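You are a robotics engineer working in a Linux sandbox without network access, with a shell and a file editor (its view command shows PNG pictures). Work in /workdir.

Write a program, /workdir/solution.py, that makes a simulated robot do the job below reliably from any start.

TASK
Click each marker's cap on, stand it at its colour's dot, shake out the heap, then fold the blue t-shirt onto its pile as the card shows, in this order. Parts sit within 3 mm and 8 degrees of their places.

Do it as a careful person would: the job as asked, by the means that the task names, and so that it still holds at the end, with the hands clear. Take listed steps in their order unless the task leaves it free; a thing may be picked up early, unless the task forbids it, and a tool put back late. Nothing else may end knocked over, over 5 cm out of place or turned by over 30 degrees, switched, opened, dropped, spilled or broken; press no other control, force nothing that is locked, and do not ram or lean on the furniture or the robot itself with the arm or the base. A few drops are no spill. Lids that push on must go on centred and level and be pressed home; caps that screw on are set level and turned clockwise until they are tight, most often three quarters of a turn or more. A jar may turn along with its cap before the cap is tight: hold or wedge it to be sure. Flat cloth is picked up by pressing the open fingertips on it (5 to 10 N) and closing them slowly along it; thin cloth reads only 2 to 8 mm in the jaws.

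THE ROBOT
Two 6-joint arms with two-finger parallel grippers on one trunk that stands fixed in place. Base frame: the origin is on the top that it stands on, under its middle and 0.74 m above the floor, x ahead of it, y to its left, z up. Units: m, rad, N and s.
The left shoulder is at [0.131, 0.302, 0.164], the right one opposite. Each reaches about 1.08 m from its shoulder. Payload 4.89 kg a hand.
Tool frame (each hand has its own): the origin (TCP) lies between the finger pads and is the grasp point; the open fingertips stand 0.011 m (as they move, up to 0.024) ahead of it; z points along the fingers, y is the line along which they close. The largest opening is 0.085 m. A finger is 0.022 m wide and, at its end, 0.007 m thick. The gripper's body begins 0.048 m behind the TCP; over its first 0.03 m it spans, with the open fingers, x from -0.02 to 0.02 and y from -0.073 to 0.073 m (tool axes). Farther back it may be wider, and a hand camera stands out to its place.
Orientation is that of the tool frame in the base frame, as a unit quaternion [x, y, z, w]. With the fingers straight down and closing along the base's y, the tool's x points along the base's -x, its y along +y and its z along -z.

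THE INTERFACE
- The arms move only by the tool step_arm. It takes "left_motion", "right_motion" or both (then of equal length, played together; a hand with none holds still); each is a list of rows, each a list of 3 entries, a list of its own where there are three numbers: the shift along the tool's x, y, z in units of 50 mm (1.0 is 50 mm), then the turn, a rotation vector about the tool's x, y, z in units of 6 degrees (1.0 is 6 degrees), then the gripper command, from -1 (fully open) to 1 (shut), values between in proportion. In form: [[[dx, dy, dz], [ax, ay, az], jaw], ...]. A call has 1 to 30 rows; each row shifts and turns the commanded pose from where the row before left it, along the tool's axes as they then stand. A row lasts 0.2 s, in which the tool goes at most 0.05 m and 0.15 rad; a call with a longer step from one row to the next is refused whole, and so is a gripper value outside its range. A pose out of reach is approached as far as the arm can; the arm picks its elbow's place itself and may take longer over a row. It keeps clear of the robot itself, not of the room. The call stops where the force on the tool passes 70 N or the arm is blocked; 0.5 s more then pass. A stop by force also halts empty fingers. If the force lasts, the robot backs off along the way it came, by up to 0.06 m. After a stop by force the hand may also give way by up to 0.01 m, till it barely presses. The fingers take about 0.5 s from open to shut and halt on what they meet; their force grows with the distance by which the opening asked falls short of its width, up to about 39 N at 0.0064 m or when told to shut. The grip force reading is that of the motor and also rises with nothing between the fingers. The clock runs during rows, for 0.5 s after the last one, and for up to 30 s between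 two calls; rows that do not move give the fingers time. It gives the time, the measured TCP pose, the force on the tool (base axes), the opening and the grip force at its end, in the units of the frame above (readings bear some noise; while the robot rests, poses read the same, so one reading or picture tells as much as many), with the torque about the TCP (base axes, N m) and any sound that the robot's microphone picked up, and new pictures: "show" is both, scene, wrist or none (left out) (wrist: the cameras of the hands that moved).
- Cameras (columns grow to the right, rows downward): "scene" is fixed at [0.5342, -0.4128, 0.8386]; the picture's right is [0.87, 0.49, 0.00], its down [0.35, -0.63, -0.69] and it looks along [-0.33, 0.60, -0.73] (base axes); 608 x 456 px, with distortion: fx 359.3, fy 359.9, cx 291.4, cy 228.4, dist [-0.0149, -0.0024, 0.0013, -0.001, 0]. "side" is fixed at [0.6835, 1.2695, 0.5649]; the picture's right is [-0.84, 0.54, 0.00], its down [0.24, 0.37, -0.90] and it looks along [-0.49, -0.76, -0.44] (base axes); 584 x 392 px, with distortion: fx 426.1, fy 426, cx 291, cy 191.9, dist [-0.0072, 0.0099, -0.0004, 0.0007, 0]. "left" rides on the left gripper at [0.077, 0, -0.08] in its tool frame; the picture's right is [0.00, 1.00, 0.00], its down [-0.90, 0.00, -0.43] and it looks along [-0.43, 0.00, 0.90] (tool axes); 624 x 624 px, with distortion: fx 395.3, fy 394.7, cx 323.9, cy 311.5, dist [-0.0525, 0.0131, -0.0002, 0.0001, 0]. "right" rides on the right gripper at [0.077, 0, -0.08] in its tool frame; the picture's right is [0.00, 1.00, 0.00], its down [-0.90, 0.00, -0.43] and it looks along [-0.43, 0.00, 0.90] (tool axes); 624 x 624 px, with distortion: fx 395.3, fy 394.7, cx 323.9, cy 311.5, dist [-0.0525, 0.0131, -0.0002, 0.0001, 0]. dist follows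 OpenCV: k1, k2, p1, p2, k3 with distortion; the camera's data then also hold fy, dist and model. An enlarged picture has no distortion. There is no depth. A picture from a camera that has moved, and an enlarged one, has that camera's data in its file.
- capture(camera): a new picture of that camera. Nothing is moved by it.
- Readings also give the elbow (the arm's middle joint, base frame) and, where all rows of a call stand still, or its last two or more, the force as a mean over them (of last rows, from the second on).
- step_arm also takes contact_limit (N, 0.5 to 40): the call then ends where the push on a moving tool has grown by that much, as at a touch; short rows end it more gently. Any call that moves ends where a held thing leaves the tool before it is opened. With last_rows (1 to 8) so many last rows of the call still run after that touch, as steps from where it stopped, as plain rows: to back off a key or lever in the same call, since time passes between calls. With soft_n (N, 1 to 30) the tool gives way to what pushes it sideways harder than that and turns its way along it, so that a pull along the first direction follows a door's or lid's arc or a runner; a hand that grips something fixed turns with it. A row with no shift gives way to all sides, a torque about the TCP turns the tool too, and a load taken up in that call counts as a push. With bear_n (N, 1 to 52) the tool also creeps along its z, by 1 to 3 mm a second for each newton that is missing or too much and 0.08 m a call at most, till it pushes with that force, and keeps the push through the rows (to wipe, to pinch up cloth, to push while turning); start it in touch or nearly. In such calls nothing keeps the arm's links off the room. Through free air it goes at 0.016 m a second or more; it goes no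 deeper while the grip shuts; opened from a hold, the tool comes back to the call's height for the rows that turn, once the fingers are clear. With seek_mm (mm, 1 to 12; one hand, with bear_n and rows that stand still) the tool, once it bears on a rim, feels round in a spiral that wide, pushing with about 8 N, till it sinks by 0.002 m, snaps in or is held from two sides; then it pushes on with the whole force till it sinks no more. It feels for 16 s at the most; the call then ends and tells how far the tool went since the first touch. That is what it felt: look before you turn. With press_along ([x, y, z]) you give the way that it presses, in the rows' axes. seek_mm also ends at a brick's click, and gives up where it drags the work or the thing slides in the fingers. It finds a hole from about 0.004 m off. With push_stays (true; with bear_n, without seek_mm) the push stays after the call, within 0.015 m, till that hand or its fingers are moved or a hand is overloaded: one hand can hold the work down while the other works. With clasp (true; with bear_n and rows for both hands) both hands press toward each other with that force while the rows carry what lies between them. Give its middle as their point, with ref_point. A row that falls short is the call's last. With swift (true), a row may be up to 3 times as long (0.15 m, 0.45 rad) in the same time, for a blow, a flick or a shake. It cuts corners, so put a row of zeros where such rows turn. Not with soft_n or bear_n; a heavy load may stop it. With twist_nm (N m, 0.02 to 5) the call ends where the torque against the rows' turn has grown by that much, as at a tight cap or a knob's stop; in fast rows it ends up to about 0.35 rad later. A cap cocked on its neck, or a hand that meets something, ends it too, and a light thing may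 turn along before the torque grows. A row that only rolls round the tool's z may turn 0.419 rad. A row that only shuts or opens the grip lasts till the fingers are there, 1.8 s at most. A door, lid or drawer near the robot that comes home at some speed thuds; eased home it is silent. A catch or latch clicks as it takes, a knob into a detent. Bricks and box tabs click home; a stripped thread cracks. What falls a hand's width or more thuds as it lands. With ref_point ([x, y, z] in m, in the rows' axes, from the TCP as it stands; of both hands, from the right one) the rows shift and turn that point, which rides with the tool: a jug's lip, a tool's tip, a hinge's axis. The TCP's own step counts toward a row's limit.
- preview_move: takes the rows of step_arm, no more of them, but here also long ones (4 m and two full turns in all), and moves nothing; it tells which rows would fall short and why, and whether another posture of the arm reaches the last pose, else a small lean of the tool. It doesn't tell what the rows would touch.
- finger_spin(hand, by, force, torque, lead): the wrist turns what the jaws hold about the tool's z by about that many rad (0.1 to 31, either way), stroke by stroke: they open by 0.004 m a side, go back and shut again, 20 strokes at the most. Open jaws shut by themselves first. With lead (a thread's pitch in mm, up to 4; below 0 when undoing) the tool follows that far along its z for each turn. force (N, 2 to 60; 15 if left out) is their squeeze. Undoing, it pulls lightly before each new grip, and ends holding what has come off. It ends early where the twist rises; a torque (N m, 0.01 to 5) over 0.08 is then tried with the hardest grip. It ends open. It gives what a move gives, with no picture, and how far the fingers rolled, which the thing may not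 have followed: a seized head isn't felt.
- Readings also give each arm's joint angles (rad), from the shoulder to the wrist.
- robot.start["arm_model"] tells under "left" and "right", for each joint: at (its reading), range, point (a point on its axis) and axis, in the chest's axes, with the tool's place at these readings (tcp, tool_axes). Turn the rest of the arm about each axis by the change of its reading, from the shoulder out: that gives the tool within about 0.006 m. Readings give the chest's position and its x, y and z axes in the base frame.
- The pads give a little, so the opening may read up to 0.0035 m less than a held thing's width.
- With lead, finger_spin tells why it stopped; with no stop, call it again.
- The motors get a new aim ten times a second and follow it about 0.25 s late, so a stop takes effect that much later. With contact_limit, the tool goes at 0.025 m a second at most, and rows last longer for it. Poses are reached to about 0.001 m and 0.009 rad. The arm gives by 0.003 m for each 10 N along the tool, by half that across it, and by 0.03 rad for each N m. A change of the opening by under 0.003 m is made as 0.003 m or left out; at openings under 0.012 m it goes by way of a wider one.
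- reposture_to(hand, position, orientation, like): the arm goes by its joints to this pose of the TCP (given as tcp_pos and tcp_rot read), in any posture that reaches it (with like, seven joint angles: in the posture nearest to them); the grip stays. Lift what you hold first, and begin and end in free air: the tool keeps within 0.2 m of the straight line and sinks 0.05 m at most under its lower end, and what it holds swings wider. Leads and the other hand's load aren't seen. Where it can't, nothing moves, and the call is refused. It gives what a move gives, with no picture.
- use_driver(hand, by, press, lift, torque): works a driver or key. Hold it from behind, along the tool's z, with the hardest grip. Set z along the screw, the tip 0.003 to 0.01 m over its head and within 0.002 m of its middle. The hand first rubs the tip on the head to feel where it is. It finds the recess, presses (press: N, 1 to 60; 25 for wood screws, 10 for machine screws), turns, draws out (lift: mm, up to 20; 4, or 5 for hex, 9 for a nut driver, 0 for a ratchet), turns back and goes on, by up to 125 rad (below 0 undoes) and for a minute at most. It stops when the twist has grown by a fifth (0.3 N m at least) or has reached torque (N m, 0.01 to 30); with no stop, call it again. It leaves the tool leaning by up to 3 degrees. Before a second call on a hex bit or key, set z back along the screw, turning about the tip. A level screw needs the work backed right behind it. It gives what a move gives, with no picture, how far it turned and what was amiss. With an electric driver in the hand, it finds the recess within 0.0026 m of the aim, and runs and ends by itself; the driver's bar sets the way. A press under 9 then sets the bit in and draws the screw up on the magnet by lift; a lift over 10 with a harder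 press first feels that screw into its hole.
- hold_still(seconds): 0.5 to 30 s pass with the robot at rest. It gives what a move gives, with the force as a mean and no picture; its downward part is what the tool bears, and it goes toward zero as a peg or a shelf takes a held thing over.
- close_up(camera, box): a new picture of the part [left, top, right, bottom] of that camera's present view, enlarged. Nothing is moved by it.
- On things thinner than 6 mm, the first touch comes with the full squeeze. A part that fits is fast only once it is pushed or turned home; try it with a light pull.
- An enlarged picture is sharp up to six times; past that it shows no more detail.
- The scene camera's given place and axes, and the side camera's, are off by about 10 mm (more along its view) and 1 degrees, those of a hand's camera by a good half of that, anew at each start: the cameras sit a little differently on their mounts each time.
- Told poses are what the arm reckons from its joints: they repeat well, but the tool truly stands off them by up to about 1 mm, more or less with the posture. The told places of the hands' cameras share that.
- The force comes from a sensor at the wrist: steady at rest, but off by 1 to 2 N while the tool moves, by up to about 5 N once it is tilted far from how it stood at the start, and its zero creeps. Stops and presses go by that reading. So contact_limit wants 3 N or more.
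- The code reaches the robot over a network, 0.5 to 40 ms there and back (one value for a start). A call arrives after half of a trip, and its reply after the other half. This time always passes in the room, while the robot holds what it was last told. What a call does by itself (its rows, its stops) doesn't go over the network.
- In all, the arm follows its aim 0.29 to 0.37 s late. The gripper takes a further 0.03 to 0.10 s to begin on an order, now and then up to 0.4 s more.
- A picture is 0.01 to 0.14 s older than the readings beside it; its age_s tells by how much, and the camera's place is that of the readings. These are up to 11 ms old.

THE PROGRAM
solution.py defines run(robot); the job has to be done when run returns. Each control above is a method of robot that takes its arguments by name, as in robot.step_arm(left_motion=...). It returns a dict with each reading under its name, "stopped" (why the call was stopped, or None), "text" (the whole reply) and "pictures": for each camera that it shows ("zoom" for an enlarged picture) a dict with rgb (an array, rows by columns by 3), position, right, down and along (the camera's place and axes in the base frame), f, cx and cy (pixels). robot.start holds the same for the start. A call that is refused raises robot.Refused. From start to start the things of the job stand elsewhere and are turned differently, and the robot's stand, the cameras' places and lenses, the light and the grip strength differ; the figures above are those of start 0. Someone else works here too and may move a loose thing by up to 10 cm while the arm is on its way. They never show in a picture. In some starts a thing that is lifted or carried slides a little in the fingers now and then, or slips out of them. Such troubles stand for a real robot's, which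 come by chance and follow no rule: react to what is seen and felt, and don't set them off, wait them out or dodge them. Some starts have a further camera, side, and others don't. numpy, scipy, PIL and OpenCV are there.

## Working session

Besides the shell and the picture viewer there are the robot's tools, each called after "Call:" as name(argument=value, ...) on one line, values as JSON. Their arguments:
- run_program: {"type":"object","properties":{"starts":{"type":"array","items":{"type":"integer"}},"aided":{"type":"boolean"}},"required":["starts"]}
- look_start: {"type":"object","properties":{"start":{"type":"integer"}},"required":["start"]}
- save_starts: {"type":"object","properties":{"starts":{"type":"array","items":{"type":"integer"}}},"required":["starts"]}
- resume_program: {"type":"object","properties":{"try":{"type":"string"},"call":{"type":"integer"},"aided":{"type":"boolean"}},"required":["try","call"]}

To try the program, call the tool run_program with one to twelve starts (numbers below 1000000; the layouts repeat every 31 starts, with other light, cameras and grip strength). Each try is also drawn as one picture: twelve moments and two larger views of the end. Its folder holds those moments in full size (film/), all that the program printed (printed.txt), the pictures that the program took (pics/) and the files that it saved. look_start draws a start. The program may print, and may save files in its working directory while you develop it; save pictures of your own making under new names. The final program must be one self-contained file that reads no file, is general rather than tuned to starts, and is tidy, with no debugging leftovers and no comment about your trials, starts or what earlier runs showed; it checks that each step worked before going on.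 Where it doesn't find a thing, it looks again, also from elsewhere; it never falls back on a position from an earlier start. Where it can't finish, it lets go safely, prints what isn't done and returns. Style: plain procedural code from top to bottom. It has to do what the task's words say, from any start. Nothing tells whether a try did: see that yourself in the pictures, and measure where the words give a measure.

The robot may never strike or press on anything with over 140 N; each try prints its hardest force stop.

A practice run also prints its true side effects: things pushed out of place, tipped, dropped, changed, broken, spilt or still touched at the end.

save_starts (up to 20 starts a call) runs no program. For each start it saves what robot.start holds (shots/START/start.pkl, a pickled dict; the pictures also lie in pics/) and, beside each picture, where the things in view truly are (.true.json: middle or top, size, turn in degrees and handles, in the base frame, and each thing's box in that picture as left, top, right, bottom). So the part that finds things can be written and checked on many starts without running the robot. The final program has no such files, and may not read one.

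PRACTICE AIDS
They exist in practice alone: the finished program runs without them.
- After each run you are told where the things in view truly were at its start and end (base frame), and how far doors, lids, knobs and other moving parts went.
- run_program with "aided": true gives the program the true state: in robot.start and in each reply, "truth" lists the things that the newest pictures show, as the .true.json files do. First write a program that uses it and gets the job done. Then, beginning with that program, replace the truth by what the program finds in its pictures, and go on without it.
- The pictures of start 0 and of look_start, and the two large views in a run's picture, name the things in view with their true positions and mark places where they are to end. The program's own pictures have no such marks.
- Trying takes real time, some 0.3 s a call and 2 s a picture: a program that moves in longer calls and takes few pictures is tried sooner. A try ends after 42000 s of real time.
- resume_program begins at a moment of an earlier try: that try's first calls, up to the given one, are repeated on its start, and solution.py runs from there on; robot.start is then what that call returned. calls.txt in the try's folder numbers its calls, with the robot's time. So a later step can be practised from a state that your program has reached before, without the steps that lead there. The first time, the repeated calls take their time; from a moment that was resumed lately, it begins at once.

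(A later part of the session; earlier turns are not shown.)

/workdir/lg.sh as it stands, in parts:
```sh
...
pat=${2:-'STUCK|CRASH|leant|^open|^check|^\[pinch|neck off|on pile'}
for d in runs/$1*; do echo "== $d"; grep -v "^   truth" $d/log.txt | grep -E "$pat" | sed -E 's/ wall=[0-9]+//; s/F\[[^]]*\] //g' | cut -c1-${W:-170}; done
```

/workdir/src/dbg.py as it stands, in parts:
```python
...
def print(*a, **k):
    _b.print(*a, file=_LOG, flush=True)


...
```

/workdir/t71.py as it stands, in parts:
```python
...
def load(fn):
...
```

```bash
cd /workdir && cp src/shirt.py src/shirt_v7.py && cp src/cloth.py src/cloth_v10.py && cp src/kin.py src/kin_v4.py && cat > t74.py <<'E'
import sys,glob,numpy as np,cv2,pickle
from t71 import load
rows=[]
for fn in sorted(glob.glob('runs/07[5-8]*/v*_flat*.pkl')):
    G,m=load(fn)
    if m is None: continue
    S=G['S']
    edge,out=G['outline']([1,-1])
    lie,misses=G['match'](m,edge,out,G['ABOUT_AHEAD'])
    ok=~np.isnan(misses)&(G['on_shirt'](lie,*edge.T)[:,:2]<S['table'][1]+0.015).all(1)
    if G['find_print'](m) is not None: continue
    old=(np.abs(misses[ok])<0.01).sum()/max(ok.sum(),100)
    sl=np.abs(edge[:,1])>0.173
    sl&=edge[:,0]>0.25
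    new=(np.abs(misses[ok])<np.where(sl,0.025,0.01)[ok]).sum()/max(ok.sum(),100)
    if old>0.7:
        print(fn[5:],f'{old:.2f} {new:.2f}',ok.sum(),'body',(np.abs(misses[ok&~sl])>=0.01).sum(),'sleeve',(np.abs(misses[ok&sl])>=0.01).sum(), np.nanmax(misses[ok&sl]).round(3), np.nanmin(misses[ok&sl]).round(3))
        im=m['rgb'][:,:,::-1].copy(); im=cv2.resize(im,None,fx=1.5,fy=1.5)
        P=(G['on_shirt'](lie,*edge.T)[:,:2]-G['CORNER'])/G['CELL']*1.5
        for p,e,o in zip(P,misses,ok): cv2.circle(im,(int(p[1]),int(p[0])),1,(0,255,0) if abs(e)<0.01 else (0,0,255) if o else (0,255,255),-1)
        c=P.mean(0).astype(int); im=np.pad(im,((300,300),(300,300),(0,0)))[c[0]+300-220:c[0]+300+220,c[1]+300-220:c[1]+300+200].copy()
        cv2.putText(im,f'{fn[5:-4]} {old:.2f} {new:.2f}',(3,14),0,0.5,(0,255,255),1)
        if old<0.91: rows.append(im)
n=4; rows+= [np.zeros_like(rows[0])]*(-len(rows)%n)
for k in range(0,len(rows),12):
    cv2.imwrite(f'tmp/a{k//12}.png',np.vstack([np.hstack(rows[i:i+n]) for i in range(k,min(k+12,len(rows)),n)]))
E
time python t74.py
```

```text
077_start63/v16_flat.pkl 0.76 0.76 182 body 43 sleeve 0 0.005 -0.009
077_start63/v17_flatter.pkl 0.90 0.90 182 body 19 sleeve 0 0.005 -0.008
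077_start63/v18_flatter.pkl 0.96 0.96 182 body 8 sleeve 0 0.005 -0.008
077_start64/v15_flat.pkl 0.71 0.71 183 body 53 sleeve 0 0.006 -0.007
077_start64/v16_flatter.pkl 0.76 0.76 170 body 40 sleeve 0 0.006 -0.008
077_start64/v17_flatter.pkl 0.91 0.91 148 body 14 sleeve 0 0.008 -0.006
077_start67/v16_flat.pkl 0.72 0.72 185 body 51 sleeve 0 0.005 -0.009
077_start67/v17_flatter.pkl 0.97 0.97 182 body 6 sleeve 0 0.005 -0.007
077_start68/v16_flatter.pkl 0.99 1.00 164 body 0 sleeve 2 0.014 -0.004
077_start69/v16_flatter.pkl 0.96 0.96 181 body 8 sleeve 0 0.008 -0.006
077_start70/v16_flatter.pkl 0.75 0.76 177 body 43 sleeve 2 0.016 -0.007
077_start70/v17_flatter.pkl 0.92 0.92 178 body 15 sleeve 0 0.01 -0.006
077_start73/v15_flat.pkl 0.77 0.77 179 body 41 sleeve 0 0.008 -0.009
077_start73/v16_flatter.pkl 0.91 0.91 179 body 16 sleeve 0 0.007 -0.009
077_start76/v16_flat.pkl 0.76 0.78 165 body 37 sleeve 2 0.014 -0.01
077_start76/v17_flatter.pkl 0.92 0.93 167 body 11 sleeve 2 0.013 -0.007
077_start80/v15_flat.pkl 0.83 0.84 183 body 30 sleeve 2 0.007 -0.01
077_start80/v16_flatter.pkl 0.93 0.93 183 body 12 sleeve 1 0.005 -0.01
078_start102/v17_flat.pkl 0.73 0.74 179 body 47 sleeve 2 0.012 -0.009
078_start102/v18_flatter.pkl 0.79 0.79 180 body 37 sleeve 1 0.011 -0.004
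078_start102/v19_flatter.pkl 0.81 0.81 183 body 34 sleeve 0 0.009 -0.002
078_start102/v21_flat.pkl 0.93 0.99 188 body 2 sleeve 11 0.015 -0.012
078_start107/v15_flat.pkl 0.74 0.76 160 body 39 sleeve 2 0.011 -0.01
078_start107/v16_flatter.pkl 0.99 0.99 164 body 2 sleeve 0 0.009 -0.009
078_start108/v16_flatter.pkl 1.00 1.00 181 body 0 sleeve 0 0.009 -0.006
078_start109/v15_flat.pkl 0.84 0.85 180 body 27 sleeve 1 0.011 -0.005
078_start109/v16_flatter.pkl 0.93 0.93 179 body 12 sleeve 0 0.007 -0.006
078_start81/v16_flat.pkl 0.72 0.74 185 body 48 sleeve 3 0.014 -0.01
078_start81/v17_flatter.pkl 0.84 0.85 183 body 28 sleeve 1 0.014 -0.007
078_start81/v18_flatter.pkl 0.85 0.85 186 body 27 sleeve 1 0.014 -0.006
078_start81/v20_flat.pkl 0.93 0.96 190 body 7 sleeve 7 0.015 -0.011
078_start82/v15_flat.pkl 0.75 0.75 183 body 45 sleeve 0 0.004 -0.01
078_start82/v16_flatter.pkl 0.98 0.98 184 body 4 sleeve 0 0.004 -0.009
078_start88/v17_flatter.pkl 0.98 0.99 181 body 1 sleeve 2 0.005 -0.011
078_start88/v20_flatter.pkl 0.98 1.00 180 body 0 sleeve 4 0.006 -0.01
078_start88/v22_flat.pkl 0.82 0.86 190 body 27 sleeve 8 0.016 -0.016
078_start88/v23_flatter.pkl 0.81 0.85 190 body 28 sleeve 8 0.015 -0.016
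078_start88/v25_flat.pkl 0.82 0.91 186 body 17 sleeve 16 0.016 -0.018
078_start90/v16_flatter.pkl 0.91 0.91 180 body 16 sleeve 1 0.011 -0.005
078_start99/v16_flat.pkl 0.90 0.90 184 body 19 sleeve 0 0.008 -0.009
078_start99/v17_flatter.pkl 1.00 1.00 185 body 0 sleeve 0 0.009 -0.007
real	0m30.393s
user	0m44.109s
sys	0m2.458s
```

View /workdir/tmp/a0.png

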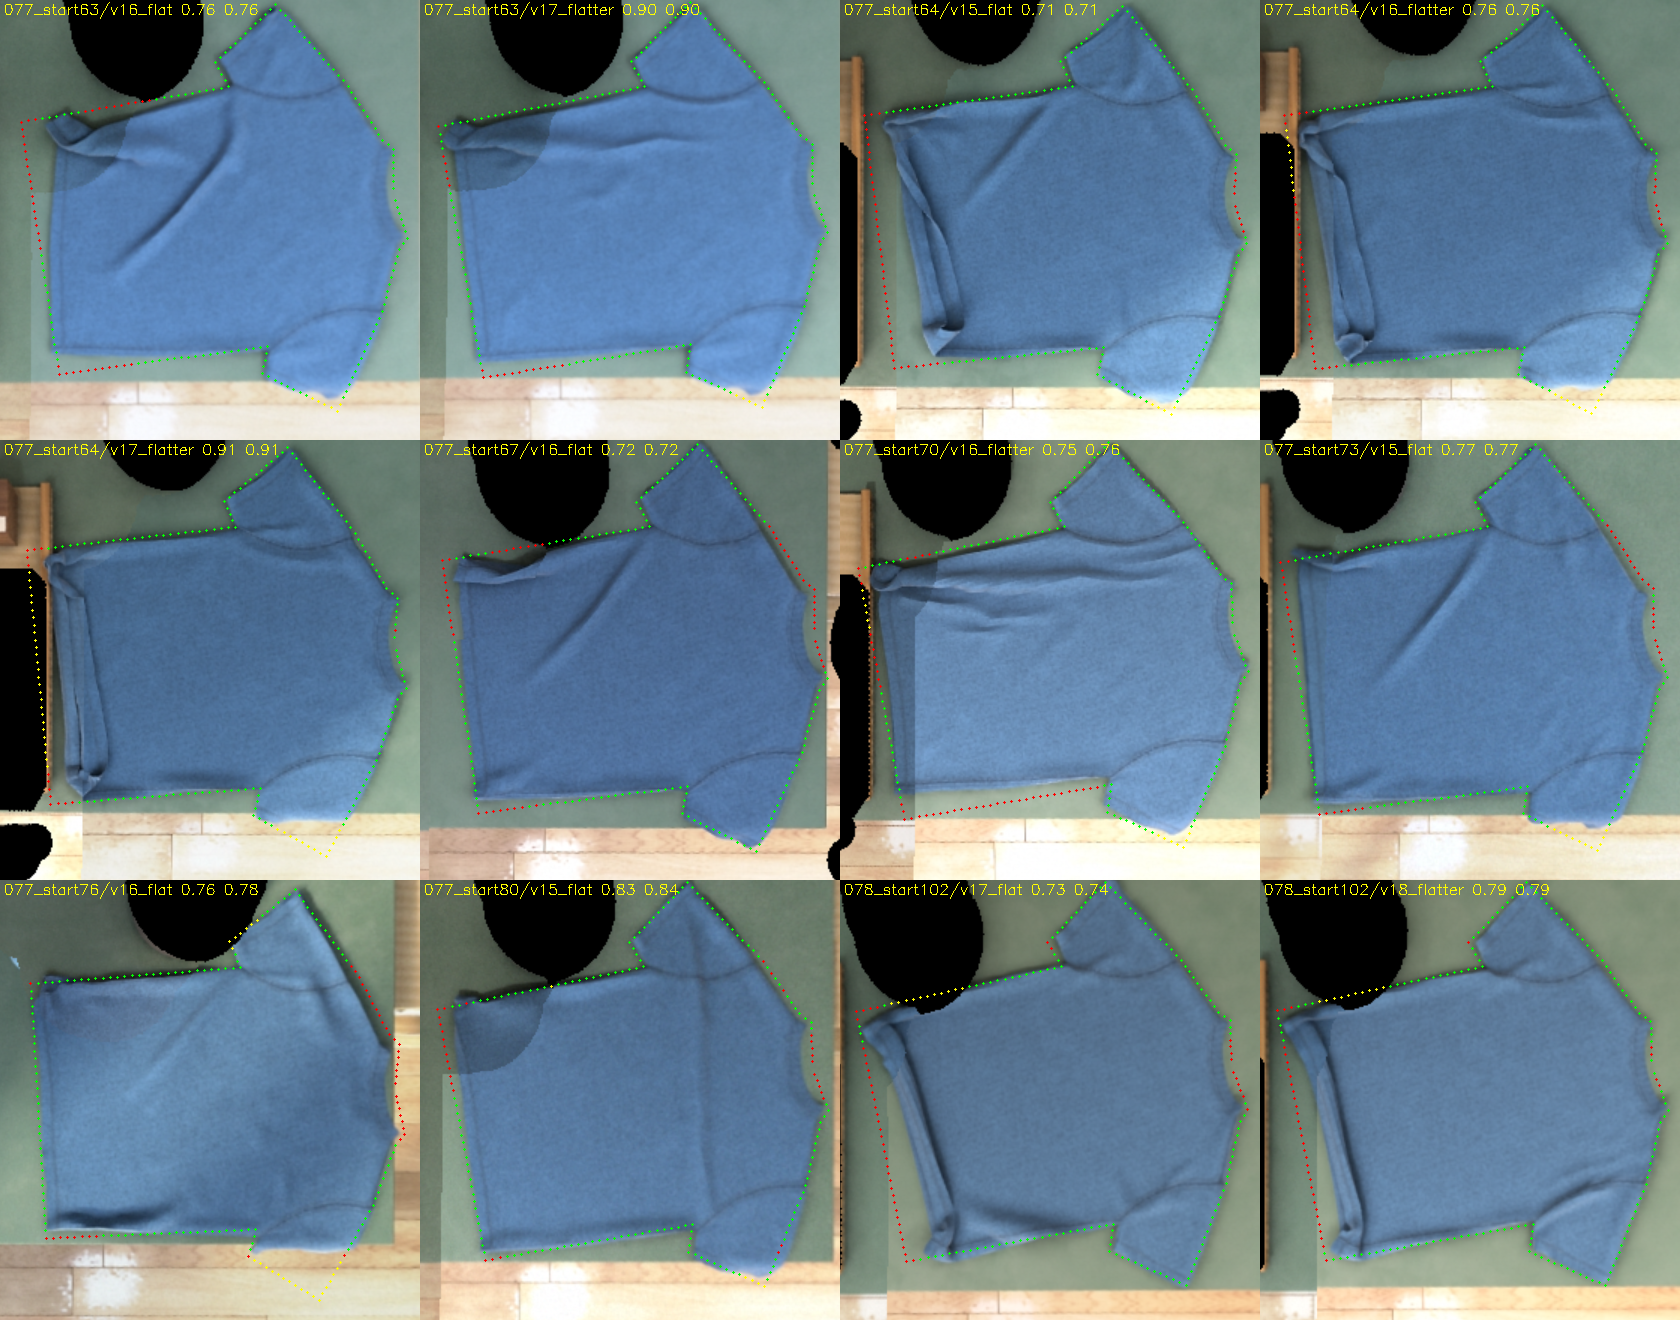

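View /workdir/tmp/a1.png

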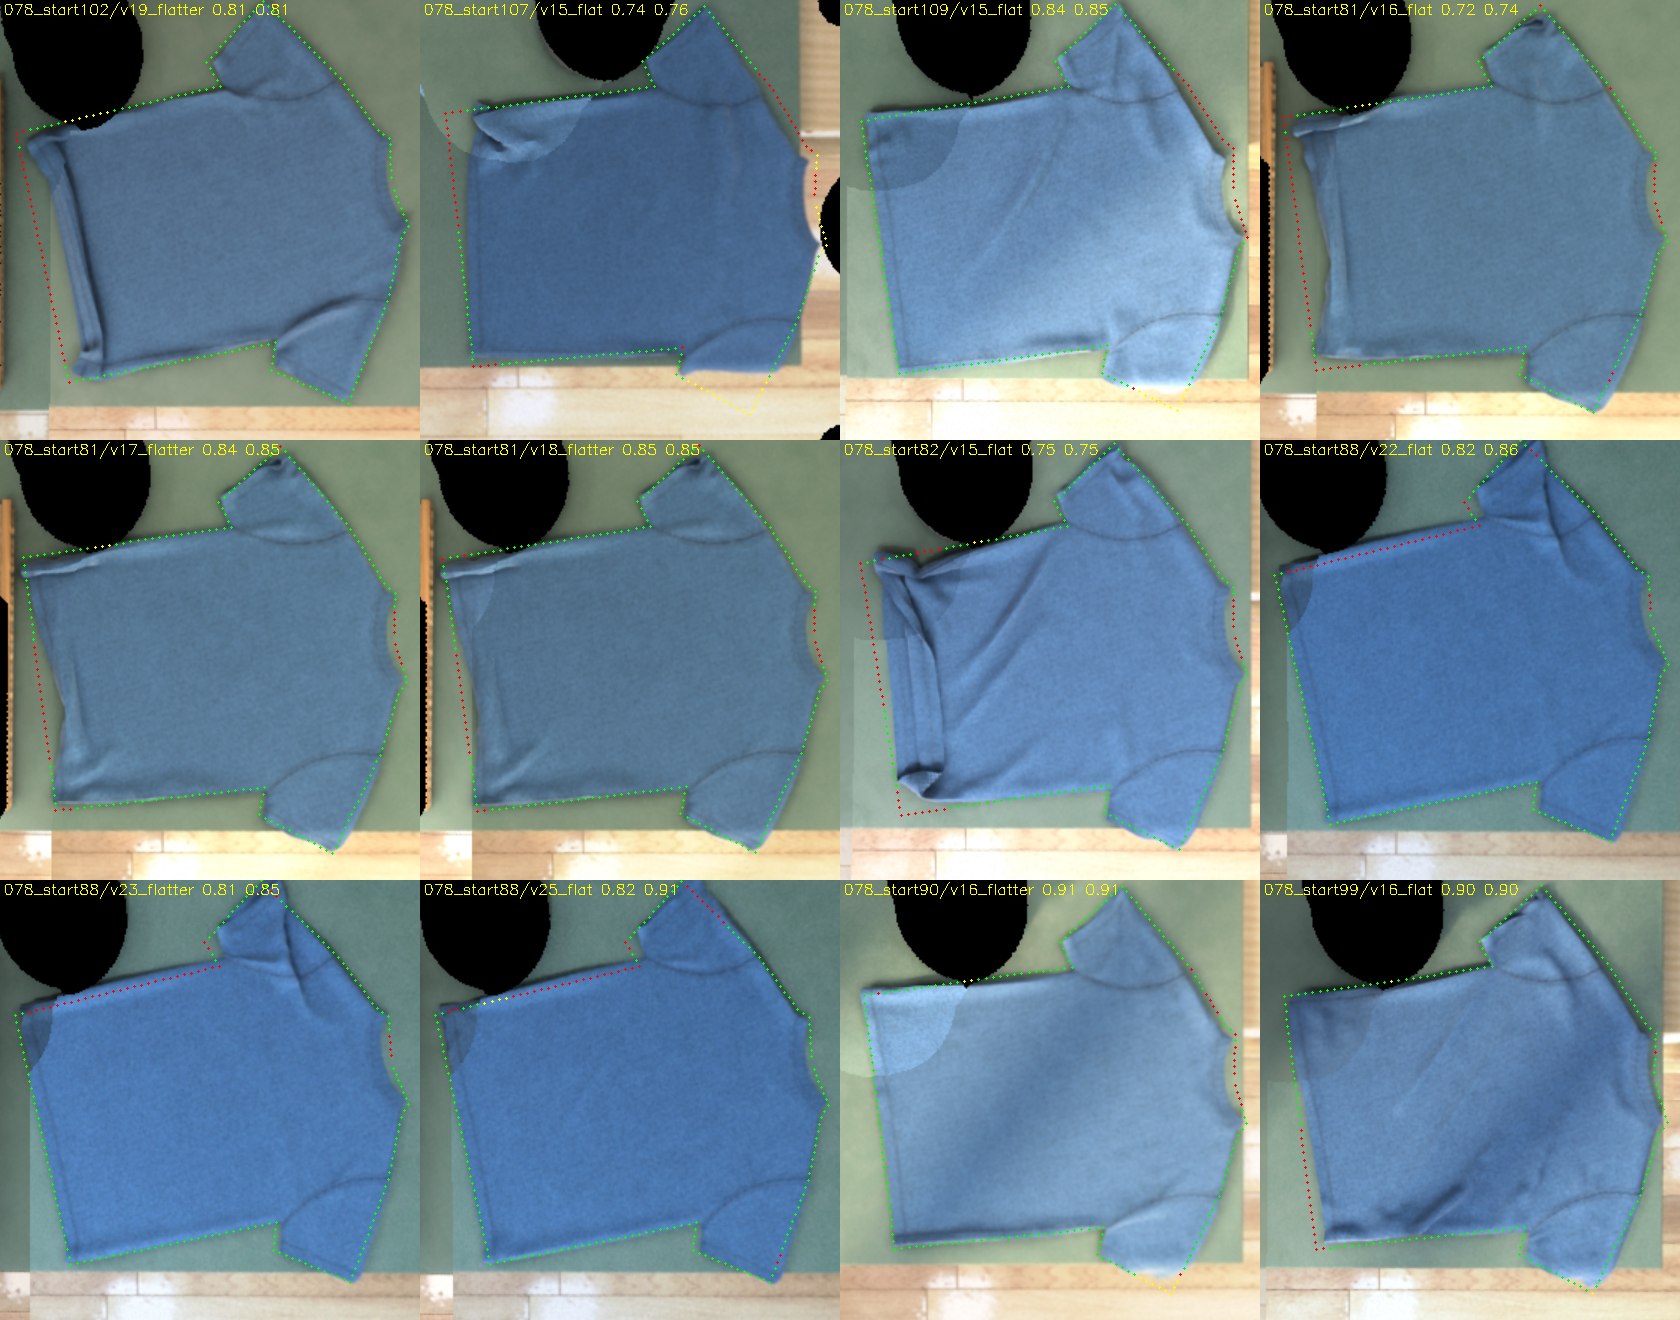

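```bash
cd /workdir && for d in runs/077* runs/078*; do grep -h -E "^\[slide|^open" $d/log.txt | sed -E 's/wall=[0-9]+//; s/\| l \[[^]]*\]//; s/\| r \[[^]]*\]//; s/w0\.[0-9]+//g; s/^open.*\] ([0-9.]+) print.*/    open \1/' | awk -v d=${d#runs/} '/slide/{print d, $0; s=1; next} s{print; s=0}'; done | cut -c1-200 | sed -E 's/[lr]\[ *-?[0-9]+\. +-?[0-9]+\.\]//g'
```

```text
077_start63 [slide  [-0.     0.003]  [0.021 0.003]] t=643.5   F[0.7, -2.5, 6.3]   F[-2.6, -0.8, 7.8] 
077_start63 [slide  [-0.001  0.004]  [-0.001 -0.036]] t=664.8   F[1.0, -2.6, 11.0]   F[-0.3, 4.6, 19.8] 
    open 0.90
077_start63 [slide  [-0.     0.002]  [0.016 0.003]] t=687.8   F[0.7, -2.1, 6.6]   F[-2.4, -0.3, 6.8] 
    open 0.96
077_start64 [slide  [-0.     0.003]  [ 0.031 -0.04 ]] t=551.5   F[1.2, -4.3, 6.0]   F[-2.5, 2.6, 7.1] 
077_start64 [slide  [-0.001  0.006]  [-0.002 -0.025]] t=574.5   F[-1.1, -2.6, 12.9]   F[1.0, 3.7, 10.4] 
    open 0.76
077_start64 [slide  [-0.  0.]  [ 0.017 -0.028]] t=597.4   F[-0.3, -1.1, 5.5]   F[-0.9, 2.4, 5.0] 
077_start64 [slide  [-0.001  0.006]  [-0.01  -0.018]] t=618.0   F[-0.9, -3.4, 12.5]   F[2.1, 2.9, 8.4] 
    open 0.91
077_start67 [slide  [-0.001  0.005]  [0.014 0.002]] t=655.4   F[-0.5, -1.5, 5.8]   F[-1.8, -0.4, 5.6] 
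077_start67 [slide  [-0.002  0.013]  [ 0.001 -0.01 ]] t=666.8   F[-0.6, -6.4, 17.9]   F[-0.7, 2.3, 8.2] 
    open 0.97
077_start68 [slide  [-0.     0.002]  [ 0.053 -0.024]] t=563.3   F[0.5, -3.0, 6.7]   F[-2.5, 2.4, 6.8] 
077_start68 [slide  [-0.001  0.01 ]  [-0.016 -0.06 ]] t=583.8   F[-0.2, -4.3, 9.8]   F[2.3, 10.6, 30.4] 
    open 0.99
077_start69 [slide  [-0.001  0.01 ]  [0.012 0.   ]] t=543.9   F[0.4, -2.4, 6.7]   F[-0.7, -0.9, 7.6] 
077_start69 [slide  [-0.003  0.02 ]  [ 0.002 -0.014]] t=561.6   F[2.3, -7.2, 21.4]   F[2.7, 1.8, 7.7] 
    open 0.96
077_start70 [slide  [-0.001  0.005]  [0.026 0.002]] t=580.4   F[-0.1, -1.2, 5.9]   F[-2.5, 0.4, 7.0] 
077_start70 [slide  [-0.002  0.012]  [-0.013 -0.039]] t=600.5   F[1.1, -4.3, 13.8]   F[1.0, 7.3, 15.6] 
    open 0.75
077_start70 [slide  [-0.001  0.003]  [0.032 0.   ]] t=621.9   F[-0.1, -1.7, 7.9]   F[-3.1, 1.5, 6.5] 
077_start70 [slide  [-0.  0.]  [ 0.003 -0.015]] t=642.8   F[-1.0, -0.4, 7.4]   F[-0.3, 4.9, 8.7] 
    open 0.92
077_start73 [slide  [-0.001  0.004]  [0.012 0.002]] t=636.1   F[0.5, -3.4, 7.7]   F[-2.0, 0.5, 7.7] 
077_start73 [slide  [-0.002  0.013]  [ 0.003 -0.017]] t=656.1   F[-3.1, -1.2, 1.7]   F[-0.6, 4.3, 11.7] 
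    open 0.91
077_start76 [slide  [-0.     0.007]  [ 0.011 -0.003]] t=661.3   F[-0.6, -1.8, 5.4]   F[-3.3, -0.5, 6.6] 
077_start76 [slide  [-0.001  0.015]  [ 0. -0.]] t=681.0   F[-0.2, -3.9, 13.0]   F[-0.5, -0.3, 6.1] 
    open 0.92
077_start80 [slide  [-0.002  0.01 ]  [ 0.003 -0.017]] t=614.7   F[-0.4, -3.0, 12.3]   F[-0.4, 5.9, 17.1] 
    open 0.93
078_start102 [slide  [-0.001  0.007]  [ 0.008 -0.03 ]] t=730.8   F[1.0, -2.2, 5.0]   F[-1.4, 3.3, 10.3] 
078_start102 [slide  [-0.001  0.006]  [-0.009 -0.004]] t=750.0   F[-1.6, -2.2, 2.1]   F[1.6, -1.9, 5.6] 
    open 0.79
078_start102 [slide  [-0.004  0.019]  [-0.001  0.004]] t=771.1   F[0.7, -3.5, 7.8]   F[0.0, -1.6, 5.2] 
078_start102 [slide  [-0.005  0.025]  [-0.011  0.012]] t=790.6   F[-1.8, -2.6, 2.3]   F[0.0, -2.8, 1.3] 
    open 0.81
078_start107 [slide  [-0.     0.003]  [0.01  0.001]] t=562.5   F[-0.5, -1.7, 7.8]   F[-1.6, 0.8, 7.1] 
078_start107 [slide  [-0.002  0.019]  [-0.001 -0.033]] t=583.4   F[-0.6, -2.9, 12.6]   F[0.8, 7.0, 18.7] 
    open 0.99
078_start108 [slide  [-0.001  0.004]  [ 0.031 -0.002]] t=638.3   F[0.3, -2.6, 8.7]   F[-2.4, 0.3, 6.7] 
078_start108 [slide  [-0.002  0.007]  [-0.009 -0.056]] t=657.9   F[0.9, -3.8, 10.8]   F[1.7, 6.2, 24.9] 
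    open 1.00
078_start109 [slide  [-0.003  0.017]  [ 0.001 -0.005]] t=585.2   F[-0.5, -5.1, 18.0]   F[-0.5, -0.8, 2.3] 
    open 0.93
078_start81 [slide  [-0.     0.001]  [ 0.017 -0.001]] t=582.8   F[-0.4, -1.2, 7.1]   F[-2.5, 0.8, 6.3] 
078_start81 [slide  [-0.001  0.011]  [-0.001 -0.013]] t=602.5   F[-2.4, 1.8, -1.0]   F[0.2, 2.8, 7.9] 
    open 0.84
078_start81 [slide  [-0.     0.004]  [0.008 0.001]] t=624.1   F[0.0, -1.4, 7.9]   F[-2.6, -0.5, 6.7] 
    open 0.85
078_start82 [slide  [-0.001  0.005]  [ 0.02  -0.011]] t=512.4   F[1.1, -1.9, 5.7]   F[-1.4, 1.4, 5.2] 
078_start82 [slide  [-0.001  0.007]  [ 0.003 -0.022]] t=531.1   F[0.2, -2.7, 10.0]   F[1.4, -0.5, 4.8] 
    open 0.98
078_start83 [slide  [-0.001  0.003]  [ 0.032 -0.003]] t=682.6   F[-0.3, -2.0, 5.7]   F[-2.9, 0.9, 6.7] 
078_start83 [slide  [-0.002  0.01 ]  [-0.003 -0.046]] t=697.0   F[-0.4, -7.8, 12.5]   F[-0.9, 7.2, 14.6] 
    open 0.33
078_start88 [slide  [-0.006  0.033]  [0.027 0.027]] t=659.1   F[0.5, -2.5, 8.1]   F[0.4, -1.4, 4.1] 
078_start88 [slide  [-0.007  0.043]  [-0.022 -0.027]] t=679.4   F[-1.9, -2.7, 8.1]   F[3.4, -1.4, 4.5] 
    open 0.98
078_start90 [slide  [-0.001  0.008]  [0.012 0.   ]] t=616.9   F[0.1, -4.0, 6.8]   F[-1.6, -0.3, 5.5] 
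078_start90 [slide  [-0.002  0.018]  [ 0.002 -0.016]] t=636.2   F[1.2, -10.8, 27.9]   F[-1.0, 0.6, 7.2] 
    open 0.91
078_start99 [slide  [-0.001  0.005]  [ 0.011 -0.013]] t=507.8   F[0.0, -1.2, 5.6]   F[-1.9, 2.3, 7.3] 
078_start99 [slide  [-0.001  0.009]  [ 0.    -0.001]] t=527.8   F[-1.0, 0.9, 3.1]   F[1.5, 1.3, 8.4] 
    open 1.00
```

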